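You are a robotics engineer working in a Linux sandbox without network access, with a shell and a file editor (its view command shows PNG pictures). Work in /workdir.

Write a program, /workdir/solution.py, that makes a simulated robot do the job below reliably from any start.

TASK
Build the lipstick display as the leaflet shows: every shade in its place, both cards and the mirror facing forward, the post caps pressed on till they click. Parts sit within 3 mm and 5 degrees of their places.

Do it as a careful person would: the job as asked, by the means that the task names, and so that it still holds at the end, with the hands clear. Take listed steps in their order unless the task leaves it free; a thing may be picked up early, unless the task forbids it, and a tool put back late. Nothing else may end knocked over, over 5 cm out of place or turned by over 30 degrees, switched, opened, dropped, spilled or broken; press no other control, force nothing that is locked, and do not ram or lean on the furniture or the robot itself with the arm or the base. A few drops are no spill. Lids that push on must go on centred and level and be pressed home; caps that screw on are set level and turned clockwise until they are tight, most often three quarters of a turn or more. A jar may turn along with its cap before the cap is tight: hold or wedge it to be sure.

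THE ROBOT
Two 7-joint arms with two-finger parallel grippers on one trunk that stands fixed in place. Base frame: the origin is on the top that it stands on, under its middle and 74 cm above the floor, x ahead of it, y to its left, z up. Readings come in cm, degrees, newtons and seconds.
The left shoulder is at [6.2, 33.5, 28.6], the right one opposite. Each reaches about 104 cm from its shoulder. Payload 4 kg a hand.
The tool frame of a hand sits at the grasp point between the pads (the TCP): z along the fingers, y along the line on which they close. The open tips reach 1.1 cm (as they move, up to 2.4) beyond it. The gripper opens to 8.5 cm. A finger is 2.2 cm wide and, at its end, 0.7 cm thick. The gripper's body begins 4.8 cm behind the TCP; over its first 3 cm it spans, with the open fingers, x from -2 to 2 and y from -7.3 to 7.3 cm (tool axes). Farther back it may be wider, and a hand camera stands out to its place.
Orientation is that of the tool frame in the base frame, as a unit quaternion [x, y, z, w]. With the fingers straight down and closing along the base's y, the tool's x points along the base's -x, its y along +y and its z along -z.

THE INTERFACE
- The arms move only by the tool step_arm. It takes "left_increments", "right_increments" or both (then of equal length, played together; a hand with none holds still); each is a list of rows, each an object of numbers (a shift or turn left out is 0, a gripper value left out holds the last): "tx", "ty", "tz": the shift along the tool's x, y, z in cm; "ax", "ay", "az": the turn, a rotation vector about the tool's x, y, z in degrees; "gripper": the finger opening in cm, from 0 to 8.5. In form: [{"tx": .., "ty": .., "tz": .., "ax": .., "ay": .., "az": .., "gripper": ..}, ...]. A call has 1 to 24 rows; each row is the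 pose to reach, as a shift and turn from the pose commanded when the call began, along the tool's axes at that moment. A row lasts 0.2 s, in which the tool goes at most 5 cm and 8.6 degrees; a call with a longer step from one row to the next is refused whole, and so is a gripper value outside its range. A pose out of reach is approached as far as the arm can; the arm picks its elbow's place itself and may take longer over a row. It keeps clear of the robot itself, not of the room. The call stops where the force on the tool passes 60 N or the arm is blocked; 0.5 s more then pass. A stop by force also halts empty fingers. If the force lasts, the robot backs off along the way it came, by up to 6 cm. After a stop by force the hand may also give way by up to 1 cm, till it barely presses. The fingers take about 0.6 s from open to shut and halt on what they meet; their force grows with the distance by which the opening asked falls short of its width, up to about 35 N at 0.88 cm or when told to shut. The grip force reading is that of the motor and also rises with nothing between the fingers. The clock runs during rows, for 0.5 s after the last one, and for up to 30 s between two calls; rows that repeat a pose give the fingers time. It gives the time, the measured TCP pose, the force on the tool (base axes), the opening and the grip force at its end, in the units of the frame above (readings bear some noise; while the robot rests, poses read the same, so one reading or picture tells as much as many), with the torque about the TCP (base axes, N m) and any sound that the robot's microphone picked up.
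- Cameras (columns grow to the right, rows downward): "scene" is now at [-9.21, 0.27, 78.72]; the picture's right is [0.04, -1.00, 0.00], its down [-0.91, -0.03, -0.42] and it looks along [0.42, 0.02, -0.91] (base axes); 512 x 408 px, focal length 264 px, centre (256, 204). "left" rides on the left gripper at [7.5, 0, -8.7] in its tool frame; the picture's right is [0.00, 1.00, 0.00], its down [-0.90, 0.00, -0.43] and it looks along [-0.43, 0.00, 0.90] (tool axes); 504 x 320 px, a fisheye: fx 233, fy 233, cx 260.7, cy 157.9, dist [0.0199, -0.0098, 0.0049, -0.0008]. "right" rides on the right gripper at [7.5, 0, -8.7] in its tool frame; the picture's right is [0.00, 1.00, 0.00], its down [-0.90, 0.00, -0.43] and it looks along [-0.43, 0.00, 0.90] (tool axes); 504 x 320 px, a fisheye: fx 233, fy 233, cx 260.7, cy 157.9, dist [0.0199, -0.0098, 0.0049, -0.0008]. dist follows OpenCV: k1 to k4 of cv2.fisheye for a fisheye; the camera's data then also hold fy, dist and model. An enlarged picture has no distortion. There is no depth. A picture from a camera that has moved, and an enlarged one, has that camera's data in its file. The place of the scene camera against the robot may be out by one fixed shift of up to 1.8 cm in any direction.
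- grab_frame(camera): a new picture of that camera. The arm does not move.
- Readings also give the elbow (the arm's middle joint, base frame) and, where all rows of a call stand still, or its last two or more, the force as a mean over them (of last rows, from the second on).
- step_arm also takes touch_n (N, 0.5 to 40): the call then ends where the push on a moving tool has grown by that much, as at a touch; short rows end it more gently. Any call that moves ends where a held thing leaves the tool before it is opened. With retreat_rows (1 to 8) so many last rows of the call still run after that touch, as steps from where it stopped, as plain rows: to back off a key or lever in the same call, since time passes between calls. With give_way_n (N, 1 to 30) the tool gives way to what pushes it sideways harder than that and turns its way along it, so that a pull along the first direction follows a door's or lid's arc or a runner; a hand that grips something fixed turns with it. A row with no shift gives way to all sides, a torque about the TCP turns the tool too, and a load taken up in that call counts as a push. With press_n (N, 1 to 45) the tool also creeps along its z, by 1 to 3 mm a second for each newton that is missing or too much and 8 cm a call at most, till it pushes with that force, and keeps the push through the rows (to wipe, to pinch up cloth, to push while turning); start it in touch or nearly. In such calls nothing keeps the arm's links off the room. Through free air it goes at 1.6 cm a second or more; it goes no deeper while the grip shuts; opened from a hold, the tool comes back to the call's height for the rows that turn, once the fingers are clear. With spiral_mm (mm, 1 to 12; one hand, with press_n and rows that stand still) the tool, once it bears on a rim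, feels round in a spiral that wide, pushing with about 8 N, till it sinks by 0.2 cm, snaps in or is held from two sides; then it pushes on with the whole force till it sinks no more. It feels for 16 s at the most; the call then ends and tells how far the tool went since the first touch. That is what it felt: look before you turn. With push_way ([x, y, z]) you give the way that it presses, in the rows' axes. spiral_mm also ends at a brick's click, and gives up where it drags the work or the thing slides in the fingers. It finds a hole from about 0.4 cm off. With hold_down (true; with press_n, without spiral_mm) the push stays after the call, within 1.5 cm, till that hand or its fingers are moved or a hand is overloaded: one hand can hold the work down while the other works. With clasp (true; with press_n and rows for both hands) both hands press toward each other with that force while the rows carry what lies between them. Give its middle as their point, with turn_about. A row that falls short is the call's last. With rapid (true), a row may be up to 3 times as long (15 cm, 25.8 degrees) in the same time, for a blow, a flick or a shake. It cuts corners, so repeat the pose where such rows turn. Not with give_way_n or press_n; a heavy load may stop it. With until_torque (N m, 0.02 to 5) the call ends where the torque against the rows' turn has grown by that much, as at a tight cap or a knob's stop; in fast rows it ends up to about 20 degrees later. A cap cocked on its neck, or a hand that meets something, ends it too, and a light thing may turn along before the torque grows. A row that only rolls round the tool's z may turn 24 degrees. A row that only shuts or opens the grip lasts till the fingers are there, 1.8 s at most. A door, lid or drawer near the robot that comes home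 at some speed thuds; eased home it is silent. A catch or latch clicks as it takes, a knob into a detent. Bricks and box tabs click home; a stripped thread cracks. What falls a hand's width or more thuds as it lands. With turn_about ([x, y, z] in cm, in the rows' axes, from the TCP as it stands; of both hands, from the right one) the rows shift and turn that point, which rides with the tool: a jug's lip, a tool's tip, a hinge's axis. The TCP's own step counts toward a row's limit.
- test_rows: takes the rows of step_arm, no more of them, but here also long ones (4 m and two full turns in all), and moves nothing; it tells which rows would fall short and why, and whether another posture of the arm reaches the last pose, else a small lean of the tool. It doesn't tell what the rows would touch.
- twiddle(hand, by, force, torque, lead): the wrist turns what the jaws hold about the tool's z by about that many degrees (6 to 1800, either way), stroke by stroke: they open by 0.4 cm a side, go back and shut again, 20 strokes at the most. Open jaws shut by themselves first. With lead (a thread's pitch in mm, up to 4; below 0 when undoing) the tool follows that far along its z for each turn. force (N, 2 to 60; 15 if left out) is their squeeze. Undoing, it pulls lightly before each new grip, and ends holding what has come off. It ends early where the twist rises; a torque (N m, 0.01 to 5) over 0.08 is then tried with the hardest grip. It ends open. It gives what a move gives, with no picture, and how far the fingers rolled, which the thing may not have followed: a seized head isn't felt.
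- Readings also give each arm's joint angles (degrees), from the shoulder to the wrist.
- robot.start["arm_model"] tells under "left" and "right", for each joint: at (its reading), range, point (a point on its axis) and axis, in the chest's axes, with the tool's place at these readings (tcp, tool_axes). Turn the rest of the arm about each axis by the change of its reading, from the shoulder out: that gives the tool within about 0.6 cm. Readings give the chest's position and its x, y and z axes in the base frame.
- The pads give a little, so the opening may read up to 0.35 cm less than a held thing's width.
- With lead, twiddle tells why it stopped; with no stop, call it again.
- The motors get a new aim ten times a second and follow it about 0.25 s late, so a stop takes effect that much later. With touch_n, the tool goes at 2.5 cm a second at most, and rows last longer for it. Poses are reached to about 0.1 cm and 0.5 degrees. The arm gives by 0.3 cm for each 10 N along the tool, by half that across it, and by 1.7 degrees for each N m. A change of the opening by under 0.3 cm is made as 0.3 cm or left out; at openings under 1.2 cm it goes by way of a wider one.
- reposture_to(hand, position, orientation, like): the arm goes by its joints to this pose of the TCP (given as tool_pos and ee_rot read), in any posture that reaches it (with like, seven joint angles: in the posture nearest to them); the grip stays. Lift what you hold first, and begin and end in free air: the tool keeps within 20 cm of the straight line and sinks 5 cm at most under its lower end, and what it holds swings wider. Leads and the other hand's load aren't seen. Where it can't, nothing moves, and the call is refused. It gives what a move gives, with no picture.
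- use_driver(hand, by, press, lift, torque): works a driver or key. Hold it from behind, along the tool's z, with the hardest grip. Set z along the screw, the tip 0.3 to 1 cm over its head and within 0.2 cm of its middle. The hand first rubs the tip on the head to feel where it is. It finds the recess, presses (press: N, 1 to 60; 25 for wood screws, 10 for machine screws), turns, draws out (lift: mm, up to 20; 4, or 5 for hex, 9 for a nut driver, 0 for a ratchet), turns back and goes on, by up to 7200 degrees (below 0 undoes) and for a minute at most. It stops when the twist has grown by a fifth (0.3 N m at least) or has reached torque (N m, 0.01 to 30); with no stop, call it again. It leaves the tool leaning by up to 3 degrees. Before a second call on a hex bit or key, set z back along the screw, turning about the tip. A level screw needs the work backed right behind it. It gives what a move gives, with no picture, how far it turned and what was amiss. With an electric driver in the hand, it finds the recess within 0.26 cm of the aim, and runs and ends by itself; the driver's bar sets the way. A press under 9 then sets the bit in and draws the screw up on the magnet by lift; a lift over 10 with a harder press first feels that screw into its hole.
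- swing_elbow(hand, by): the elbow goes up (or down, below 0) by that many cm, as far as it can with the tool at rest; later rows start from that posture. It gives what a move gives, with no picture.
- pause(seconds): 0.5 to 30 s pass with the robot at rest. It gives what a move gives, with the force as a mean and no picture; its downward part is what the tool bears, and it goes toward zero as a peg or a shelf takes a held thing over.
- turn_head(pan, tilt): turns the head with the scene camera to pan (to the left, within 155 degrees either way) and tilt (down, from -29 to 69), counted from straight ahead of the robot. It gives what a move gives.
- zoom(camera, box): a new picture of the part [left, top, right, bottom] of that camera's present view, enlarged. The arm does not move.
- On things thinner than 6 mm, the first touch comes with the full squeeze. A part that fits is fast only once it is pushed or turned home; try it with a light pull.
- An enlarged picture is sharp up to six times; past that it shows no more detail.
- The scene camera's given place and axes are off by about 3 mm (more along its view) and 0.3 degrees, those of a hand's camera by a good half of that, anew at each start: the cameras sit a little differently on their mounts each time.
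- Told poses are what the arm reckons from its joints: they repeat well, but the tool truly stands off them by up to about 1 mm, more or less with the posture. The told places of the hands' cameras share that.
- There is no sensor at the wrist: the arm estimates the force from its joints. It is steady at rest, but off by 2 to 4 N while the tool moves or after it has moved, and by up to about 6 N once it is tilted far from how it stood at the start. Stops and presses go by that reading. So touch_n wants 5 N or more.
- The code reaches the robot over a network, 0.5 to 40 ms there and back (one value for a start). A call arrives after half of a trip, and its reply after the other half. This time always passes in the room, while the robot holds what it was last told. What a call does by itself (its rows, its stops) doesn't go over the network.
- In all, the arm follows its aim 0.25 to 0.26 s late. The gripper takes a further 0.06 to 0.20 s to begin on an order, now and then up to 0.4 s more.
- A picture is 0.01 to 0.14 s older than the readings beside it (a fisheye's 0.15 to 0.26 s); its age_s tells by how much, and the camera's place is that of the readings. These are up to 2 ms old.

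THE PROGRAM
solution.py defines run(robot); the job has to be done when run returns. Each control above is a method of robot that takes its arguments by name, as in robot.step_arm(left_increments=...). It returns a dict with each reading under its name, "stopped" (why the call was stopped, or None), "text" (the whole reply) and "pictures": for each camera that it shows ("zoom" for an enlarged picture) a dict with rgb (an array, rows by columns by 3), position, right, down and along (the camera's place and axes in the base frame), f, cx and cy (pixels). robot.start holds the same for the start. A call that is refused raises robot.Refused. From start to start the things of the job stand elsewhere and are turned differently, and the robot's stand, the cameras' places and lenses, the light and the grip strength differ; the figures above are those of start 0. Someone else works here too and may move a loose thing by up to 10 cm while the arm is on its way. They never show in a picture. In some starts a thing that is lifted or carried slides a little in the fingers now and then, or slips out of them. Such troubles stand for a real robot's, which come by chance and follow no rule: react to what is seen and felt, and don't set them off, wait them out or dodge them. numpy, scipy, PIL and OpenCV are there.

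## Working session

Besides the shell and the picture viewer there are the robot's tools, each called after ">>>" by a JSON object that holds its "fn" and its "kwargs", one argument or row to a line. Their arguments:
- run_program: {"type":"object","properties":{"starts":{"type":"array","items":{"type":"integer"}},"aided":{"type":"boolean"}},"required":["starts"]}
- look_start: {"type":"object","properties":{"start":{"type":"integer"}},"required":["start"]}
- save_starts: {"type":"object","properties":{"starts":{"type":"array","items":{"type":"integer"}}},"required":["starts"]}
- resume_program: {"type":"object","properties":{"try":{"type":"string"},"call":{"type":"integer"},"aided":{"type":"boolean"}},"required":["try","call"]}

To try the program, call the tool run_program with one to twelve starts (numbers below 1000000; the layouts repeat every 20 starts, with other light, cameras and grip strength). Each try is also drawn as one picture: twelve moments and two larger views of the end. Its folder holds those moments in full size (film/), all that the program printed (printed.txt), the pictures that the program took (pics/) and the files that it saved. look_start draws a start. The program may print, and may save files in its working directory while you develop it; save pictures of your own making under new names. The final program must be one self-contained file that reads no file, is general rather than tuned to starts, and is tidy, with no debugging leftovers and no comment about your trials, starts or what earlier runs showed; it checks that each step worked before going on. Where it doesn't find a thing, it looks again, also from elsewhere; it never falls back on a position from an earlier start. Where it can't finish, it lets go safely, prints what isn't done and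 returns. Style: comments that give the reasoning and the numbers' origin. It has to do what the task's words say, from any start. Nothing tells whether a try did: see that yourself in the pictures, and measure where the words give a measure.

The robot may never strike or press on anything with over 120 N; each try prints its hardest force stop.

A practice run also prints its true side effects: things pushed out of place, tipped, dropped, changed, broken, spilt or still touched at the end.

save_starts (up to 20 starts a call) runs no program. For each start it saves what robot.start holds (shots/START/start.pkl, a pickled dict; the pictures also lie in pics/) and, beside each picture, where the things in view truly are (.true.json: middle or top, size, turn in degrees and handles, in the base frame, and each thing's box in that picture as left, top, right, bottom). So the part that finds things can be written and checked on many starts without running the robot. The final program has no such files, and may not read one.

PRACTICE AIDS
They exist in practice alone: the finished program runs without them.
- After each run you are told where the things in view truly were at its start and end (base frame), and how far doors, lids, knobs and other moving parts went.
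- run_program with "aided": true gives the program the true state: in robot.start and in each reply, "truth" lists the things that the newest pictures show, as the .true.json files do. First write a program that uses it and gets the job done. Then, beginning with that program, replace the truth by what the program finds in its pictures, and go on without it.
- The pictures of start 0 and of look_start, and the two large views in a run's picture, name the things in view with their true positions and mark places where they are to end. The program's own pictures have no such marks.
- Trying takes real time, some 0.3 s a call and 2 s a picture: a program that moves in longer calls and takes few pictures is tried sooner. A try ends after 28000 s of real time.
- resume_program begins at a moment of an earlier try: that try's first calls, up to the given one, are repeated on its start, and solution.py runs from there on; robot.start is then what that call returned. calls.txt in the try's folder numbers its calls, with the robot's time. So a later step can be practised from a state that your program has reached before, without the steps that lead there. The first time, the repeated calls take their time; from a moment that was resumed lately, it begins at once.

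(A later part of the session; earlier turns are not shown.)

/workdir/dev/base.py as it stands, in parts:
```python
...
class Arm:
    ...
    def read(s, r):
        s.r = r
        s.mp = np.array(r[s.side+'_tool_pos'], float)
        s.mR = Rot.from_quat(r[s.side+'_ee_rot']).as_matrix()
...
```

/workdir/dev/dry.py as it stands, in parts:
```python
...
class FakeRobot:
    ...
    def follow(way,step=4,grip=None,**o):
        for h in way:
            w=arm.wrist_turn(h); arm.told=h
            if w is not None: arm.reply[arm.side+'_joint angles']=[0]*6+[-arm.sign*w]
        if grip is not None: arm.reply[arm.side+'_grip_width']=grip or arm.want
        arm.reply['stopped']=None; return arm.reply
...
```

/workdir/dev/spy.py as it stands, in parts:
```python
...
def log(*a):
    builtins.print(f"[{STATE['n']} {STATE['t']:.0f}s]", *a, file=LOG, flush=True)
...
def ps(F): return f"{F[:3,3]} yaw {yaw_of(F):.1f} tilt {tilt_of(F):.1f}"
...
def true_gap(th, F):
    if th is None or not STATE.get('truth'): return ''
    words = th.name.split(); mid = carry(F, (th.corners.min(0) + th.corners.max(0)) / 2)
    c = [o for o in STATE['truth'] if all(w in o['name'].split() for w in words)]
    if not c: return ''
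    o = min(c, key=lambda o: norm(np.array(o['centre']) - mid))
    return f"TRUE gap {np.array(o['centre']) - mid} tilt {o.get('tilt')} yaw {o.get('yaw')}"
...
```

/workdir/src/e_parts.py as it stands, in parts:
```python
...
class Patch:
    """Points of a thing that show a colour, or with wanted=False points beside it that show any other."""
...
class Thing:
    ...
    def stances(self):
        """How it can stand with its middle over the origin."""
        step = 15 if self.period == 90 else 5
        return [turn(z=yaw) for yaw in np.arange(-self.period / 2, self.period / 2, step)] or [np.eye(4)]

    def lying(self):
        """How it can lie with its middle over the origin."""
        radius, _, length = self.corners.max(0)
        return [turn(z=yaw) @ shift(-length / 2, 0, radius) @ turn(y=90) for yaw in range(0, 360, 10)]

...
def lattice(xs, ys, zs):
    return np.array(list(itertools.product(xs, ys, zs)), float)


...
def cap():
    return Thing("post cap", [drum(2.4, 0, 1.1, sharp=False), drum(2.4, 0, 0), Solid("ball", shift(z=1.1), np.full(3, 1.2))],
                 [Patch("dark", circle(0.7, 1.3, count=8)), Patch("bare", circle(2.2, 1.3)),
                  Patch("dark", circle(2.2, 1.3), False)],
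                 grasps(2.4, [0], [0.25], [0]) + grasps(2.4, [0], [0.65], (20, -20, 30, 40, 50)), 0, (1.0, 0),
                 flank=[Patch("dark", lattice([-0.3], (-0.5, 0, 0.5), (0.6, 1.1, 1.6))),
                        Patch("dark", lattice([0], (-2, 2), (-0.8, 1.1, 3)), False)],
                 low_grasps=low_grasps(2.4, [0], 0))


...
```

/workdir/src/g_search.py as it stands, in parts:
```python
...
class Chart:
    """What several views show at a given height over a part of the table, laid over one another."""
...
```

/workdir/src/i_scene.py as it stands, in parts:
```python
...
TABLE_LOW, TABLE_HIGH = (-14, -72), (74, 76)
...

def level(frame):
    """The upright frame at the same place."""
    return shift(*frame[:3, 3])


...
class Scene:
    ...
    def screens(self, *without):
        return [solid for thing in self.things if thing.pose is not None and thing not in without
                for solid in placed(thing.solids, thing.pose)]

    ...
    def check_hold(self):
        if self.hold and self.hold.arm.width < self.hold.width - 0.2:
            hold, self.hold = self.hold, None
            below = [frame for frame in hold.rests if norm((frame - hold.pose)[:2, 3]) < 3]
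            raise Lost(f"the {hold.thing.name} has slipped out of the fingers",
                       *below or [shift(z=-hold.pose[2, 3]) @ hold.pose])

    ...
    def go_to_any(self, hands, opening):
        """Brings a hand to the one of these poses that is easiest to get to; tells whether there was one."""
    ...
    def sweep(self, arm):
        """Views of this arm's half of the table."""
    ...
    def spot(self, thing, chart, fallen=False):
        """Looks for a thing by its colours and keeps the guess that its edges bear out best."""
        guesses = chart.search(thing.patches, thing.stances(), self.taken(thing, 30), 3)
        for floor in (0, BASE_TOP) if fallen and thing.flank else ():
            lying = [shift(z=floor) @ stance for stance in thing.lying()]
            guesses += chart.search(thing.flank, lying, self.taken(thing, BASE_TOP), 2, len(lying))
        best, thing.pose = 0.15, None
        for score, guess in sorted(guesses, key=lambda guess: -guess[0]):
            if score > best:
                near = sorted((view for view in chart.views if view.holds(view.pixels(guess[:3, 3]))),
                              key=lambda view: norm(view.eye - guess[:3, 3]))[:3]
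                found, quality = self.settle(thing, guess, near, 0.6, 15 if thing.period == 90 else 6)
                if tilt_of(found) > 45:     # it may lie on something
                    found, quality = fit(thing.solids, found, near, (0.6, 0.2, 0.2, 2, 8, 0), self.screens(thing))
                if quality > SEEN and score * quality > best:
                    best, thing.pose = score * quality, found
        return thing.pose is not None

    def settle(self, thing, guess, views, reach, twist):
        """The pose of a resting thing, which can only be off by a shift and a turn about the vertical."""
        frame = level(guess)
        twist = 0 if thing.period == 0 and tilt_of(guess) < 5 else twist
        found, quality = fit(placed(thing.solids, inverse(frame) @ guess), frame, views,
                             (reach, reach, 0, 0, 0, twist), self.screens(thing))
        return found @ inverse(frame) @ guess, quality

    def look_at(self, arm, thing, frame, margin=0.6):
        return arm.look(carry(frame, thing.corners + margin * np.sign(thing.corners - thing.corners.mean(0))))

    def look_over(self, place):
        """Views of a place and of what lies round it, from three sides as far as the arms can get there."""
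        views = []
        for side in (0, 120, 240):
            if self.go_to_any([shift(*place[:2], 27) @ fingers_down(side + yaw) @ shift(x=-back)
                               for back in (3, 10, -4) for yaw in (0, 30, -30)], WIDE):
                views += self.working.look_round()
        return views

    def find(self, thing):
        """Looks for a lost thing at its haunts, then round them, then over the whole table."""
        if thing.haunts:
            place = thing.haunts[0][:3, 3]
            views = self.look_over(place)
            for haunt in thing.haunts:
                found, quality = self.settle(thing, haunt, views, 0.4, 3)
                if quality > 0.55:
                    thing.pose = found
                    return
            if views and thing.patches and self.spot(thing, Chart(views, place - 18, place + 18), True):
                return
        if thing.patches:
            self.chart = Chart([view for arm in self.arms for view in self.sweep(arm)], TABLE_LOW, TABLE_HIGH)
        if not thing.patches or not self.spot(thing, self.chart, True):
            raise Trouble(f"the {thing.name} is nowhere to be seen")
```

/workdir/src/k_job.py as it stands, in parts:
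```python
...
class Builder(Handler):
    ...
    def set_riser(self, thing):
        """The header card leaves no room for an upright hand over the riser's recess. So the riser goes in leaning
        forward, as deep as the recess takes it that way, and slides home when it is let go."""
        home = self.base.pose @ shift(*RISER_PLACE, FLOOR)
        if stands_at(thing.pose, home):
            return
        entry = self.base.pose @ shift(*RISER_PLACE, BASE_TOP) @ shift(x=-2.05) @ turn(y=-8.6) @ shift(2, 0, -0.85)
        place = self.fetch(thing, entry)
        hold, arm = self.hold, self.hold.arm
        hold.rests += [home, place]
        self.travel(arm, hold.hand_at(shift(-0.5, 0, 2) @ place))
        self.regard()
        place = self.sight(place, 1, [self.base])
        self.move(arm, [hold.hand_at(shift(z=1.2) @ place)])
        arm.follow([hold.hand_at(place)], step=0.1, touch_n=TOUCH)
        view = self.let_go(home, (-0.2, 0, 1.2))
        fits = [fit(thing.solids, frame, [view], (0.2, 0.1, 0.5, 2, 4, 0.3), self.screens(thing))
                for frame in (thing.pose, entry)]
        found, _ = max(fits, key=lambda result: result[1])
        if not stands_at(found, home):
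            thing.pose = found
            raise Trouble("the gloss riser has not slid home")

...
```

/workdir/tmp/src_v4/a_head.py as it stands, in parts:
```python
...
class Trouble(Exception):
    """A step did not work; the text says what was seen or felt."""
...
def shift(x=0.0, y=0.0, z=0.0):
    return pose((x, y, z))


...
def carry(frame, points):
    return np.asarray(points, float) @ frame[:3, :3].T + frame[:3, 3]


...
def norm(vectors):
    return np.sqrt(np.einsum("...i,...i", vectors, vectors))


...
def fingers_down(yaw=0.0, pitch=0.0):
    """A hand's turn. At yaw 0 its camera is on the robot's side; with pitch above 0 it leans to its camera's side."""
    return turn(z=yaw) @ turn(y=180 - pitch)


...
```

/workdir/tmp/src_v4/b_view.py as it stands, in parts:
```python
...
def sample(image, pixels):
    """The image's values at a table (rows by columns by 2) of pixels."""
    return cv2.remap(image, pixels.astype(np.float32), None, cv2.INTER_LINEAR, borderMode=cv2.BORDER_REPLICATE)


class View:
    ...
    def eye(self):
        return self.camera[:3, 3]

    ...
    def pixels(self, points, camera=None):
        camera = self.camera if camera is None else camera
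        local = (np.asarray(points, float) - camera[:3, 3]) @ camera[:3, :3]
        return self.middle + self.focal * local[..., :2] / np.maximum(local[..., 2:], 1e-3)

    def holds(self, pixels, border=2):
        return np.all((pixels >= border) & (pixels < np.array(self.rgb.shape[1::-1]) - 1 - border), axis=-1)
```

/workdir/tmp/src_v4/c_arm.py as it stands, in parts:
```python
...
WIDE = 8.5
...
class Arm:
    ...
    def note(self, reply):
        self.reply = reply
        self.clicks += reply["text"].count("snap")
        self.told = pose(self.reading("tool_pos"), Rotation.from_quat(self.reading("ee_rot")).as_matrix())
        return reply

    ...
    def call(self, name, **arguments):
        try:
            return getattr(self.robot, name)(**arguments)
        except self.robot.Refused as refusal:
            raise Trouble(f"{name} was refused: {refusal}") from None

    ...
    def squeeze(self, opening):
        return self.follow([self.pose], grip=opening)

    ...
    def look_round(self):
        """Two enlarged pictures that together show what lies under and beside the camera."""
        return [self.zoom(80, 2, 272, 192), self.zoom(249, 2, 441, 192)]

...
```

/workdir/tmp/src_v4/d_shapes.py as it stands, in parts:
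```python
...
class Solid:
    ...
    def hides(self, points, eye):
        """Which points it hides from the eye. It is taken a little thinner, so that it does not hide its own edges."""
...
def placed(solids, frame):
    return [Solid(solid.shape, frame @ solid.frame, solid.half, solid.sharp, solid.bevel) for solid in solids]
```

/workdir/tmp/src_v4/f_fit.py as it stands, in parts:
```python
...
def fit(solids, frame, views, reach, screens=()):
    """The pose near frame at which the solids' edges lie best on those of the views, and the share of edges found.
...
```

```bash
cd /workdir && cat > dev/ed.py <<'EOF'
def edit(p,*pairs):
    p='/workdir/'+p; s=open(p).read()
    for a,b in zip(pairs[::2],pairs[1::2]):
        assert a in s,(p,a)
        s=s.replace(a,b)
    open(p,'w').write(s)
def span(p,first,after,new):
    p='/workdir/'+p; s=open(p).read(); a=s.index(first); b=s.index(after,a+1) if after else len(s)
    open(p,'w').write(s[:a]+new+s[b:])
EOF
cd dev && python3 - <<'EOF'
from ed import *
edit('src/e_parts.py','''                 flank=[Patch("dark", lattice([-0.3], (-0.5, 0, 0.5), (0.6, 1.1, 1.6))),
                        Patch("dark", lattice([0], (-2, 2), (-0.8, 1.1, 3)), False)],
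''','')
open('../src/f_fit.py','a').write('''

def fit_outline(solids, frame, views):
    """For a small dark thing on the table: the pose within 0.8 cm at which its outline covers the dark, and how well."""
    cell, margin, total = 0.05, 16, 0
    steps = np.arange(-60, 61) * cell
    middle = carry(frame, solids[-1].frame[:3, 3])
    for view in views:
        behind = middle + (middle - view.eye) * middle[2] / (view.eye[2] - middle[2])
        ground = (behind + lattice(steps, steps, [0])).reshape(len(steps), -1, 3)
        inner = ground[margin:-margin, margin:-margin]
        hidden = np.any([solid.hides(inner.reshape(-1, 3), view.eye) for solid in placed(solids, frame)], axis=0)
        total += cv2.matchTemplate(-sample(view.smooth, view.pixels(ground)).sum(-1),
                                   hidden.reshape(inner.shape[:2]).astype(np.float32), cv2.TM_CCOEFF_NORMED)
    best = np.unravel_index(total.argmax(), total.shape)
    return shift(*(np.array(best) - margin) * cell) @ frame, float(total.max()) / len(views)
''')
edit('src/i_scene.py','''def level(frame):''','''def nearest(views, frame):
    """The three views that show a place from nearest."""
    place = frame[:3, 3]
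    return sorted((view for view in views if view.holds(view.pixels(place))), key=lambda view: norm(view.eye - place))[:3]


def best_of(fits):
    return max(fits, key=lambda result: result[1])


def level(frame):''',
'''                near = sorted((view for view in chart.views if view.holds(view.pixels(guess[:3, 3]))),
                              key=lambda view: norm(view.eye - guess[:3, 3]))[:3]
''','''                near = nearest(chart.views, guess)
''',
'''                    best, thing.pose = score * quality, found
        return''','''                    best, thing.pose = score * quality, found
        if fallen and thing in self.caps and thing.pose is not None:       # its colours are the same from all sides
            thing.pose, _ = best_of(fit_outline(thing.solids, thing.pose @ stance, nearest(chart.views, thing.pose))
                                    for stance in thing.stances() + thing.lying())
        return''')
span('src/i_scene.py','    def look_over(self',None,'''    def find(self, thing):
        """Looks for a lost thing at its haunts, then round them, then over the whole table."""
        if thing.haunts:
            place, close, wide = thing.haunts[0][:3, 3], [], []
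            for side in (0, 120, 240):
                if self.go_to_any([shift(*place[:2], 27) @ fingers_down(side + yaw) @ shift(x=-back)
                                   for back in (3, 10, -4) for yaw in (0, 30, -30)], WIDE):
                    close.append(self.look_at(self.working, thing, thing.haunts[0], 2))
                    wide += self.working.look_round()
            found, quality = best_of(self.settle(thing, haunt, close, 0.4, 3) for haunt in thing.haunts)
            if quality > 0.55:
                thing.pose = found
            if quality > 0.55 or wide and thing.patches and self.spot(thing, Chart(wide, place - 18, place + 18), True):
                return
        if thing.patches:
            self.chart = Chart([view for arm in self.arms for view in self.sweep(arm)], TABLE_LOW, TABLE_HIGH)
        if not thing.patches or not self.spot(thing, self.chart, True):
            raise Trouble(f"the {thing.name} is nowhere to be seen")
''')
edit('src/k_job.py','''        fits = [fit(thing.solids, frame, [view], (0.2, 0.1, 0.5, 2, 4, 0.3), self.screens(thing))
                for frame in (thing.pose, entry)]
        found, _ = max(fits, key=lambda result: result[1])
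''','''        found, _ = best_of(fit(thing.solids, frame, [view], (0.2, 0.1, 0.5, 2, 4, 0.3), self.screens(thing))
                           for frame in (thing.pose, entry))
''')
open('spy.py','a').write('''
_find = Scene.find
def find(self, thing):
    try: _find(self, thing)
    finally:
        log('FIND', thing.name, 'none' if thing.pose is None else ps(thing.pose) + ' ' + true_gap(thing, thing.pose),
            [(o['centre'], o['tilt']) for o in STATE.get('truth', []) if all(w in o['name'].split() for w in thing.name.split())])
Scene.find = find
''')
open('inject.py','w').write('''

# drops on purpose, to practise the recovery
DROPPED = set(); RNG = np.random.default_rng(1)
_move = Scene.move
def move(self, arm, way, **options):
    h = self.hold
    if h and len(way) > 4 and sys._getframe(1).f_code.co_name == 'travel' and h.thing not in DROPPED and any(w in h.thing.name for w in WHICH):
        DROPPED.add(h.thing); k = max(int(len(way) * RNG.uniform(*SHARE)), 2)
        if k > 20: arm.follow(way[:k - 4]); way = way[k - 4:]; k = 4
        rows = arm.rows(way[:k], arm.pose); rows[-1]['gripper'] = h.width + 1.2
        arm.note(arm.call('step_arm', **{arm.side + '_increments': rows})); arm.aim = arm.pose; arm.squeeze(0)
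        log('NOTE dropped', h.thing.name, ps(h.pose)); self.check_hold()
    _move(self, arm, way, **options)
Scene.move = move
_steps = Builder.steps
def steps(self):
    for parts, supports in _steps(self):
        yield {t: a for t, a in parts.items() if not any(w in t.name for w in SKIP)}, supports
Builder.steps = steps
''')
EOF
echo "WHICH=('cap','pink gloss','red gloss','pot','red lip','purple lip','brown lip'); SHARE=(0.15,0.6); SKIP=('mirror','strip','orange','beige','purple gloss','pink lip')" > cfg.py; cd ..; dev/mk.sh dev/inject.py dev/cfg.py; dev/all.sh 0
```

```text
ok
4 0 [takes 20] 74
6 0 [takes 20] 16
9 0 [takes 20] 26
13 0 [takes 20] 18
19 0 [takes 20] 15
15 clean
```

>>> {"fn": "run_program", "kwargs": {
  "starts": [1,3,8],
  "aided": true
}}

```text
start 1: the program ran to its end; ended at 2416 s after 2420 calls; force stops 0; side effects: none; picture: runs/020_start1/film.png
truly, at the start (base frame, cm): grooved post middle [42.0, 30.0, 8.9], turned -90.0 degrees; grooved post middle [42.0, 24.0, 8.9], turned -90.0 degrees; header card middle [46.3, 21.5, 4.0], turned -90.0 degrees; shade strip middle [37.7, 21.5, 2.4], turned -90.0 degrees; round mirror middle [42.0, 14.5, 6.6], turned -90.0 degrees; gloss riser middle [55.8, 22.2, 2.2], turned 84.0 degrees; wand pot middle [26.1, 37.3, 3.4], turned 42.0 degrees; red tester lipstick middle [33.7, -49.2, 3.6], turned -38.0 degrees; orange tester lipstick middle [24.6, -31.0, 3.6], turned -23.0 degrees; pink tester lipstick middle [17.6, -28.1, 3.6], turned -87.0 degrees; purple tester lipstick middle [18.8, -20.1, 3.6], turned -133.0 degrees; beige tester lipstick middle [38.2, -58.0, 3.6], turned 172.0 degrees; brown tester lipstick middle [14.0, -10.9, 3.6], turned 2.0 degrees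; pink tester gloss middle [38.9, -44.5, 3.9], turned -117.0 degrees; orange tester gloss middle [27.8, -47.4, 3.9], turned -89.0 degrees; red tester gloss middle [41.5, -36.5, 3.9], turned -107.0 degrees
truly, at the end (base frame, cm): grooved post middle [39.2, 0.5, 9.2], turned -90.0 degrees; grooved post middle [39.2, -22.5, 9.2], turned 90.0 degrees; header card middle [39.2, -11.0, 13.1], turned -90.0 degrees; shade strip middle [37.7, 21.5, 2.4], turned -90.0 degrees; round mirror middle [42.0, 14.5, 6.6], turned -90.0 degrees; gloss riser middle [34.3, -11.3, 5.6], turned 88.0 degrees; wand pot middle [33.1, 1.9, 4.2], turned 104.0 degrees; red tester lipstick middle [40.7, -25.5, 6.2], turned -7.0 degrees; orange tester lipstick middle [24.6, -31.0, 3.6], turned -23.0 degrees; pink tester lipstick middle [17.6, -28.3, 3.6], turned -87.0 degrees; purple tester lipstick middle [28.7, -12.8, 4.4], turned -119.0 degrees; beige tester lipstick middle [38.2, -58.0, 3.6], turned 172.0 degrees; brown tester lipstick middle [10.2, -29.2, 1.0], turned -137.0 degrees; pink tester gloss middle [38.9, -44.5, 3.9], turned -117.0 degrees; orange tester gloss middle [27.8, -47.4, 3.9], turned -89.0 degrees; red tester gloss middle [41.5, -36.5, 3.9], turned -107.0 degrees
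Trouble: the post cap has slipped out of the fingers.
Trouble: no arm can bring the post cap to its place.
Trouble: no arm can bring the post cap to its place.
Trouble: no arm can bring the post cap to its place.
Trouble: no arm can bring the post cap to its place.
Trouble: the post cap has slipped out of the fingers.
Trouble: no arm can bring the post cap to its place.
Trouble: no arm can bring the post cap to its place.
Trouble: no arm can bring the post cap to its place.
Trouble: no arm can bring the post cap to its place.
Trouble: the gloss riser does not stand where it was let go.
Trouble: the gloss riser is nowhere to be seen.
Trouble: the gloss riser is nowhere to be seen.
Trouble: the gloss riser is nowhere to be seen.
Trouble: the gloss riser is nowhere to be seen.
Trouble: the gloss riser is nowhere to be seen.
Trouble: the wand pot has slipped out of the fingers.
Trouble: the red lipstick has slipped out of the fingers.
Trouble: the red lipstick is nowhere to be seen.
Trouble: the brown lipstick has slipped out of the fingers.
Trouble: the red lipstick is nowhere to be seen.
Trouble: no arm can bring the brown lipstick to its place.
Trouble: the red lipstick is nowhere to be seen.
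Trouble: no arm can bring the brown lipstick to its place.
Trouble: the red lipstick is nowhere to be seen.
Trouble: no arm can bring the brown lipstick to its place.
Trouble: the red lipstick is nowhere to be seen.
Trouble: no arm can bring the brown lipstick to its place.
Not done: mirror, shade strip, gloss riser, pink gloss, orange gloss, red gloss, purple gloss, red lipstick, orange lipstick, pink lipstick, beige lipstick, brown lipstick, post cap, post cap.

start 3: the program ran to its end; ended at 831 s after 665 calls; force stops 0; side effects: none; picture: runs/020_start3/film.png
truly, at the start (base frame, cm): grooved post middle [42.0, 40.0, 8.9], turned -90.0 degrees; grooved post middle [42.0, 34.0, 8.9], turned -90.0 degrees; header card middle [46.3, 31.5, 4.0], turned -90.0 degrees; shade strip middle [37.7, 31.5, 2.4], turned -90.0 degrees; round mirror middle [42.0, 24.5, 6.6], turned -90.0 degrees; gloss riser middle [27.8, 35.4, 2.2], turned 88.0 degrees; wand pot middle [17.9, 32.0, 3.4], turned 167.0 degrees; red tester lipstick middle [50.6, 12.6, 3.6], turned -42.0 degrees; orange tester lipstick middle [28.0, -26.6, 3.6], turned 126.0 degrees; pink tester lipstick middle [18.0, -23.4, 3.6], turned 10.0 degrees; purple tester lipstick middle [26.7, -21.9, 3.6], turned 179.0 degrees; beige tester lipstick middle [37.6, -46.3, 3.6], turned 0.0 degrees; brown tester lipstick middle [20.1, -7.7, 3.6], turned 84.0 degrees; pink tester gloss middle [32.0, -31.7, 3.9], turned -93.0 degrees; orange tester gloss middle [34.3, -36.7, 3.9], turned -68.0 degrees; red tester gloss middle [38.7, -20.8, 3.9], turned -86.0 degrees
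truly, at the end (base frame, cm): grooved post middle [39.2, 10.5, 9.2], turned -90.0 degrees; grooved post middle [39.2, -12.5, 9.2], turned 90.0 degrees; header card middle [39.2, -1.0, 13.1], turned -90.0 degrees; shade strip middle [37.7, 31.5, 2.4], turned -90.0 degrees; round mirror middle [42.0, 24.5, 6.6], turned -90.0 degrees; gloss riser middle [34.0, -1.0, 3.0], turned 90.0 degrees; wand pot middle [17.9, 32.0, 3.4], turned 167.0 degrees; red tester lipstick middle [50.6, 12.6, 3.6], turned -42.0 degrees; orange tester lipstick middle [28.0, -26.6, 3.6], turned 126.0 degrees; pink tester lipstick middle [18.0, -23.4, 3.6], turned 10.0 degrees; purple tester lipstick middle [26.7, -21.9, 3.6], turned 179.0 degrees; beige tester lipstick middle [37.6, -46.3, 3.6], turned 0.0 degrees; brown tester lipstick middle [20.1, -7.7, 3.6], turned 84.0 degrees; pink tester gloss middle [39.7, -24.5, 1.0], turned -48.0 degrees; orange tester gloss middle [34.3, -36.7, 3.9], turned -68.0 degrees; red tester gloss middle [38.6, -19.6, 2.4], turned -90.0 degrees
Trouble: the post cap has slipped out of the fingers.
Trouble: no arm can bring the post cap to its place.
Trouble: no arm can bring the post cap to its place.
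Trouble: no arm can bring the post cap to its place.
Trouble: no arm can bring the post cap to its place.
Trouble: the post cap has slipped out of the fingers.
Trouble: no arm can bring the post cap to its place.
Trouble: no arm can bring the post cap to its place.
Trouble: no arm can bring the post cap to its place.
Trouble: no arm can bring the post cap to its place.
Trouble: the pink gloss has slipped out of the fingers.
Trouble: the red gloss is no longer where it was.
Trouble: no arm can bring the pink gloss to its place.
Trouble: no arm can bring the red gloss to its place.
Trouble: no arm can bring the pink gloss to its place.
Trouble: no arm can bring the red gloss to its place.
Trouble: no arm can bring the pink gloss to its place.
Trouble: no arm can bring the red gloss to its place.
Trouble: no arm can bring the pink gloss to its place.
Trouble: no arm can bring the red gloss to its place.
Trouble: the right arm finds no free way.
Trouble: the right arm finds no free way.
Trouble: the right arm finds no free way.
Trouble: the right arm finds no free way.
Trouble: the right arm finds no free way.
Trouble: the right arm finds no free way.
Trouble: the right arm finds no free way.
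Trouble: the right arm finds no free way.
Trouble: the right arm finds no free way.
Trouble: the right arm finds no free way.
Trouble: the right arm finds no free way.
Trouble: the right arm finds no free way.
Trouble: the right arm finds no free way.
Trouble: the right arm finds no free way.
Trouble: the right arm finds no free way.
Trouble: the right arm finds no free way.
Trouble: the right arm finds no free way.
Trouble: the right arm finds no free way.
Trouble: the right arm finds no free way.
Trouble: the right arm finds no free way.
Trouble: the right arm finds no free way.
Not done: mirror, shade strip, pink gloss, orange gloss, red gloss, purple gloss, red lipstick, orange lipstick, pink lipstick, purple lipstick, beige lipstick, brown lipstick, wand pot, post cap, post cap.

start 8: the program ran to its end; ended at 2173 s after 1745 calls; force stops 0; side effects: none; picture: runs/020_start8/film.png
truly, at the start (base frame, cm): grooved post middle [42.0, 40.0, 8.9], turned -90.0 degrees; grooved post middle [42.0, 34.0, 8.9], turned -90.0 degrees; header card middle [46.3, 31.5, 4.0], turned -90.0 degrees; shade strip middle [37.7, 31.5, 2.4], turned -90.0 degrees; round mirror middle [42.0, 24.5, 6.6], turned -90.0 degrees; gloss riser middle [57.3, 22.7, 2.2], turned 114.0 degrees; wand pot middle [58.2, 40.1, 3.4], turned 5.0 degrees; red tester lipstick middle [15.8, -36.1, 3.6], turned -93.0 degrees; orange tester lipstick middle [53.7, -10.3, 3.6], turned 170.0 degrees; pink tester lipstick middle [17.5, -11.8, 3.6], turned -37.0 degrees; purple tester lipstick middle [34.1, -47.3, 3.6], turned 110.0 degrees; beige tester lipstick middle [10.7, -45.9, 3.6], turned 8.0 degrees; brown tester lipstick middle [53.3, 0.0, 3.6], turned 62.0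 degrees; pink tester gloss middle [31.3, -25.5, 3.9], turned -109.0 degrees; orange tester gloss middle [28.4, -33.8, 3.9], turned -76.0 degrees; red tester gloss middle [35.2, -22.5, 3.9], turned -85.0 degrees
truly, at the end (base frame, cm): grooved post middle [39.2, 10.5, 9.2], turned -90.0 degrees; grooved post middle [39.2, -12.5, 9.2], turned 90.0 degrees; header card middle [39.2, -1.1, 13.1], turned -90.0 degrees; shade strip middle [37.7, 31.5, 2.4], turned -90.0 degrees; round mirror middle [42.0, 24.5, 6.6], turned -90.0 degrees; gloss riser middle [34.1, -1.0, 3.0], turned 90.0 degrees; wand pot middle [58.2, 40.1, 3.4], turned 5.0 degrees; red tester lipstick middle [15.8, -36.1, 3.6], turned -93.0 degrees; orange tester lipstick middle [53.7, -10.3, 3.6], turned 170.0 degrees; pink tester lipstick middle [17.5, -11.8, 3.6], turned -37.0 degrees; purple tester lipstick middle [34.1, -47.3, 3.6], turned 110.0 degrees; beige tester lipstick middle [10.7, -45.9, 3.6], turned 8.0 degrees; brown tester lipstick middle [53.3, 0.0, 3.6], turned 62.0 degrees; pink tester gloss middle [34.1, 5.0, 7.3], turned 0.0 degrees; orange tester gloss middle [28.4, -33.8, 3.9], turned -76.0 degrees; red tester gloss middle [2.4, -19.8, 3.9], turned -3.0 degrees
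Trouble: the post cap has slipped out of the fingers.
Trouble: the fingers closed to 2.7 cm, not on the post cap.
Trouble: the post cap has slipped out of the fingers.
Trouble: the post cap is nowhere to be seen.
Trouble: no arm can bring the post cap to its place.
Trouble: no arm can bring the post cap to its place.
Trouble: no arm can bring the post cap to its place.
Trouble: the pink gloss has slipped out of the fingers.
Trouble: the red gloss has slipped out of the fingers.
Trouble: the pink gloss has slipped out of the fingers.
Trouble: the red gloss has slipped out of the fingers.
Trouble: the left arm falls short.
Trouble: the red gloss does not stand where it was let go.
Trouble: the left arm falls short.
Trouble: the left arm falls short.
Trouble: the left arm falls short.
Trouble: the left arm falls short.
Trouble: the left arm falls short.
Trouble: the left arm falls short.
Trouble: no arm can bring the wand pot to its place.
Trouble: no arm can bring the wand pot to its place.
Trouble: the left arm falls short.
Trouble: the left arm falls short.
Trouble: the left arm falls short.
Trouble: the left arm falls short.
Trouble: the left arm falls short.
Trouble: the left arm falls short.
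Trouble: the left arm falls short.
Trouble: the left arm falls short.
Trouble: the left arm falls short.
Trouble: the left arm falls short.
Trouble: the left arm falls short.
Trouble: the left arm falls short.
Trouble: the left arm falls short.
Trouble: the left arm falls short.
Trouble: the left arm falls short.
Trouble: the left arm falls short.
Not done: mirror, shade strip, orange gloss, red gloss, purple gloss, red lipstick, orange lipstick, pink lipstick, purple lipstick, beige lipstick, brown lipstick, wand pot, post cap.
```

```bash
cd /workdir; wc -l src/*.py dev/*.py; cat dev/mk.sh; cat dev/cfg.py; cat dev/inject.py; cat dev/spy.py
```

```text
    93 src/a_head.py
    77 src/b_view.py
   163 src/c_arm.py
   103 src/d_shapes.py
   259 src/e_parts.py
   115 src/f_fit.py
    86 src/g_search.py
   129 src/h_plan.py
   263 src/i_scene.py
   206 src/j_handler.py
   128 src/k_job.py
    93 dev/base.py
    44 dev/bundle.py
    57 dev/cal1.py
     1 dev/cfg.py
    10 dev/col1.py
    27 dev/col2.py
    35 dev/collect.py
    14 dev/det1.py
    14 dev/det2.py
    27 dev/det3.py
    57 dev/dry.py
     9 dev/ed.py
    41 dev/exp_drop.py
    30 dev/exp_slip.py
    15 dev/gaps.py
    20 dev/inject.py
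    14 dev/leaf1.py
    13 dev/ly1.py
    19 dev/ly2.py
    25 dev/ly3.py
    22 dev/ly4.py
     7 dev/ly5.py
    21 dev/ly6.py
    30 dev/ly7.py
    17 dev/meas1.py
    42 dev/meas2.py
    34 dev/meas3.py
    39 dev/measure_run.py
    14 dev/mont.py
    11 dev/slips.py
    92 dev/spy.py
    17 dev/sum.py
    43 dev/sv.py
     8 dev/t1.py
    30 dev/t2.py
    21 dev/t3.py
    14 dev/t4.py
    31 dev/t_plan.py
    26 dev/tools.py
    14 dev/vf.py
  2720 total
#!/bin/bash
cd /workdir; cat src/*.py dev/spy.py "$@" > solution.py; python3 -m py_compile solution.py && echo ok
WHICH=('cap','pink gloss','red gloss','pot','red lip','purple lip','brown lip'); SHARE=(0.15,0.6); SKIP=('mirror','strip','orange','beige','purple gloss','pink lip')


# drops on purpose, to practise the recovery
DROPPED = set(); RNG = np.random.default_rng(1)
_move = Scene.move
def move(self, arm, way, **options):
    h = self.hold
    if h and len(way) > 4 and sys._getframe(1).f_code.co_name == 'travel' and h.thing not in DROPPED and any(w in h.thing.name for w in WHICH):
        DROPPED.add(h.thing); k = max(int(len(way) * RNG.uniform(*SHARE)), 2)
        if k > 20: arm.follow(way[:k - 4]); way = way[k - 4:]; k = 4
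        rows = arm.rows(way[:k], arm.pose); rows[-1]['gripper'] = h.width + 1.2
        arm.note(arm.call('step_arm', **{arm.side + '_increments': rows})); arm.aim = arm.pose; arm.squeeze(0)
        log('NOTE dropped', h.thing.name, ps(h.pose)); self.check_hold()
    _move(self, arm, way, **options)
Scene.move = move
_steps = Builder.steps
def steps(self):
    for parts, supports in _steps(self):
        yield {t: a for t, a in parts.items() if not any(w in t.name for w in SKIP)}, supports
Builder.steps = steps


# ---- development logging (not part of the final program)
import sys, pickle, traceback, builtins, re, time
np.set_printoptions(precision=2, suppress=True, linewidth=200)
LOG = open('log.txt', 'w'); STATE = dict(n=0, t=0, k=0); FITS = []
def log(*a):
    builtins.print(f"[{STATE['n']} {STATE['t']:.0f}s]", *a, file=LOG, flush=True)
def print(*a):
    log('PRINT', *a)
    if any(w in str(a[0]) for w in ('Not done', 'CRASH', 'display', 'Trouble')): builtins.print(*a)
def ps(F): return f"{F[:3,3]} yaw {yaw_of(F):.1f} tilt {tilt_of(F):.1f}"
class Spy:
    def __init__(s, r): s._r = r
    def __getattr__(s, k):
        a = getattr(s._r, k)
        if k in ('start', 'Refused'): return a
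        def f(**kw):
            r = a(**kw); STATE['n'] += 1; STATE['t'] = r.get('time', STATE['t'])
            side = kw.get('hand') or ('left' if 'left_increments' in kw else 'right')
            extra = [l for l in r['text'].split('\n') if not re.match(r'(time|left_|right_|chest|head pan|left joints allow|right joints allow)', l) and l.strip()]
            if k == 'step_arm':
                rows = kw[side + '_increments']; opts = {o: v for o, v in kw.items() if 'incr' not in o and o != 'push_way'}
                if opts or r['stopped'] or len(rows) == 1 and rows[0].get('gripper') == 0 or extra:
                    log(' step', side[0], len(rows), opts, 'pos', np.array(r[side + '_tool_pos']), 'F', np.array(r[side + '_ft_force']).round(1), 'w', r[side + '_grip_width'], r[side + '_gripper_force'], '|', ' / '.join(extra).replace('the force on the tool changed by as much as was asked', 'TOUCH').split('; the commanded pose')[0][:300], 'HEARD' * ('heard' in r['text']))
            elif k == 'test_rows':
                if 'every row' not in r['text']: log(' test', r['text'][:300])
            elif k in ('reposture_to',) or r.get('stopped') or k != 'zoom' and 'sound' in r['text'].lower(): log(' ', k, ' / '.join(extra)[:200])
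            if r.get('truth'): STATE['truth'] = r['truth']
            return r
        return f
_fit = fit
def true_gap(th, F):
    if th is None or not STATE.get('truth'): return ''
    words = th.name.split(); mid = carry(F, (th.corners.min(0) + th.corners.max(0)) / 2)
    c = [o for o in STATE['truth'] if all(w in o['name'].split() for w in words)]
    if not c: return ''
    o = min(c, key=lambda o: norm(np.array(o['centre']) - mid))
    return f"TRUE gap {np.array(o['centre']) - mid} tilt {o.get('tilt')} yaw {o.get('yaw')}"
def pack(v):
    return {k: (v.rgb.astype('uint8') if k == 'rgb' else getattr(v, k)) for k in ('rgb', 'focal', 'middle', 'camera', 'hand', 'opening')}
PACKS = {}
def fit(solids, frame, views, reach, screens=(), **kw):
    F, q = _fit(solids, frame, views, reach, screens, **kw)
    f = sys._getframe(1)
    if f.f_code.co_name == '<genexpr>': f = f.f_back
    who = f.f_code.co_name; L = f.f_locals
    th = L.get('thing') or getattr(L.get('hold'), 'thing', None)
    d = inverse(L['pads'] if who == 'regard' else frame) @ F
    if who != 'calibrate':
        T = F @ L['sits'] if who == 'regard' else F @ inverse(frame) @ L['guess'] if who == 'settle' else None
        who = f.f_back.f_code.co_name if who == 'settle' else who + '/' + f.f_back.f_back.f_code.co_name if who == 'regard' else who
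        gap = true_gap(th, T) if T is not None else ''
        if not (who.startswith('regard') and reach[2] > 1):
            log(f' fit#{len(FITS)}', who, getattr(th, 'name', ''), 'd', d[:3, 3], turn_of(d), 'q', round(q, 2), gap)
        for v in views[:3]:
            if not hasattr(v, 'packed'): v.packed = pack(v)
        FITS.append(dict(who=who, name=getattr(th, 'name', ''), solids=[(s.shape, s.frame, s.half, s.sharp, s.bevel) for s in solids], frame=frame, result=F, reach=reach, q=q, T=T, gap=gap,
                         screens=[(s.shape, s.frame, s.half, s.sharp, s.bevel) for s in screens], views=[v.packed for v in views[:3]]))
    return F, q
_regard = Handler.regard
def regard(self):
    h = self.hold; before = h.pose; _regard(self); d = inverse(level(before) @ turn(z=yaw_of(h.arm.pose))) @ h.pose @ inverse(before) @ level(before) @ turn(z=yaw_of(h.arm.pose))
    log(' REGARD', h.thing.name, 'foot moved', d[:3, 3], turn_of(d), true_gap(h.thing, h.pose))
Handler.regard = regard
_plan_move = plan_move
def plan_move(arms, thing, place, cloud, *a, **kw):
    p = _plan_move(arms, thing, place, cloud, *a, **kw)
    if sys._getframe(1).f_code.co_name != 'choose': return p
    if p: log('PLAN', thing.name, ps(thing.pose), '->', p.arm.side, 'pick yaw', round(yaw_of(thing.pose @ p.spin @ p.grasp.hand)), 'put yaw', round(yaw_of(p.place @ p.grasp.hand)), 'lean', round(180 - tilt_of(p.grasp.hand)), 'cost', round(p.cost, 1))
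    else: log('PLAN', thing.name, ps(thing.pose), 'none')
    return p
_calibrate = Scene.calibrate
def calibrate(self, arm, *a):
    _calibrate(self, arm, *a); d = inverse(CAMERA_MOUNT) @ arm.mount
    log('CAL', arm.side, d[:3, 3], turn_of(d), 'offset', arm.offset, 'base', ps(self.base.pose))
Scene.calibrate = calibrate
_run = run
def run(robot):
    t0 = time.process_time()
    try: _run(Spy(robot))
    except Exception: print('CRASH', traceback.format_exc()[-1500:])
    import resource; log('cpu', round(time.process_time() - t0), 'MB', resource.getrusage(resource.RUSAGE_SELF).ru_maxrss // 1000)
    pickle.dump(FITS, open('fits.pkl', 'wb'))

_find = Scene.find
def find(self, thing):
    try: _find(self, thing)
    finally:
        log('FIND', thing.name, 'none' if thing.pose is None else ps(thing.pose) + ' ' + true_gap(thing, thing.pose),
            [(o['centre'], o['tilt']) for o in STATE.get('truth', []) if all(w in o['name'].split() for w in thing.name.split())])
Scene.find = find
```

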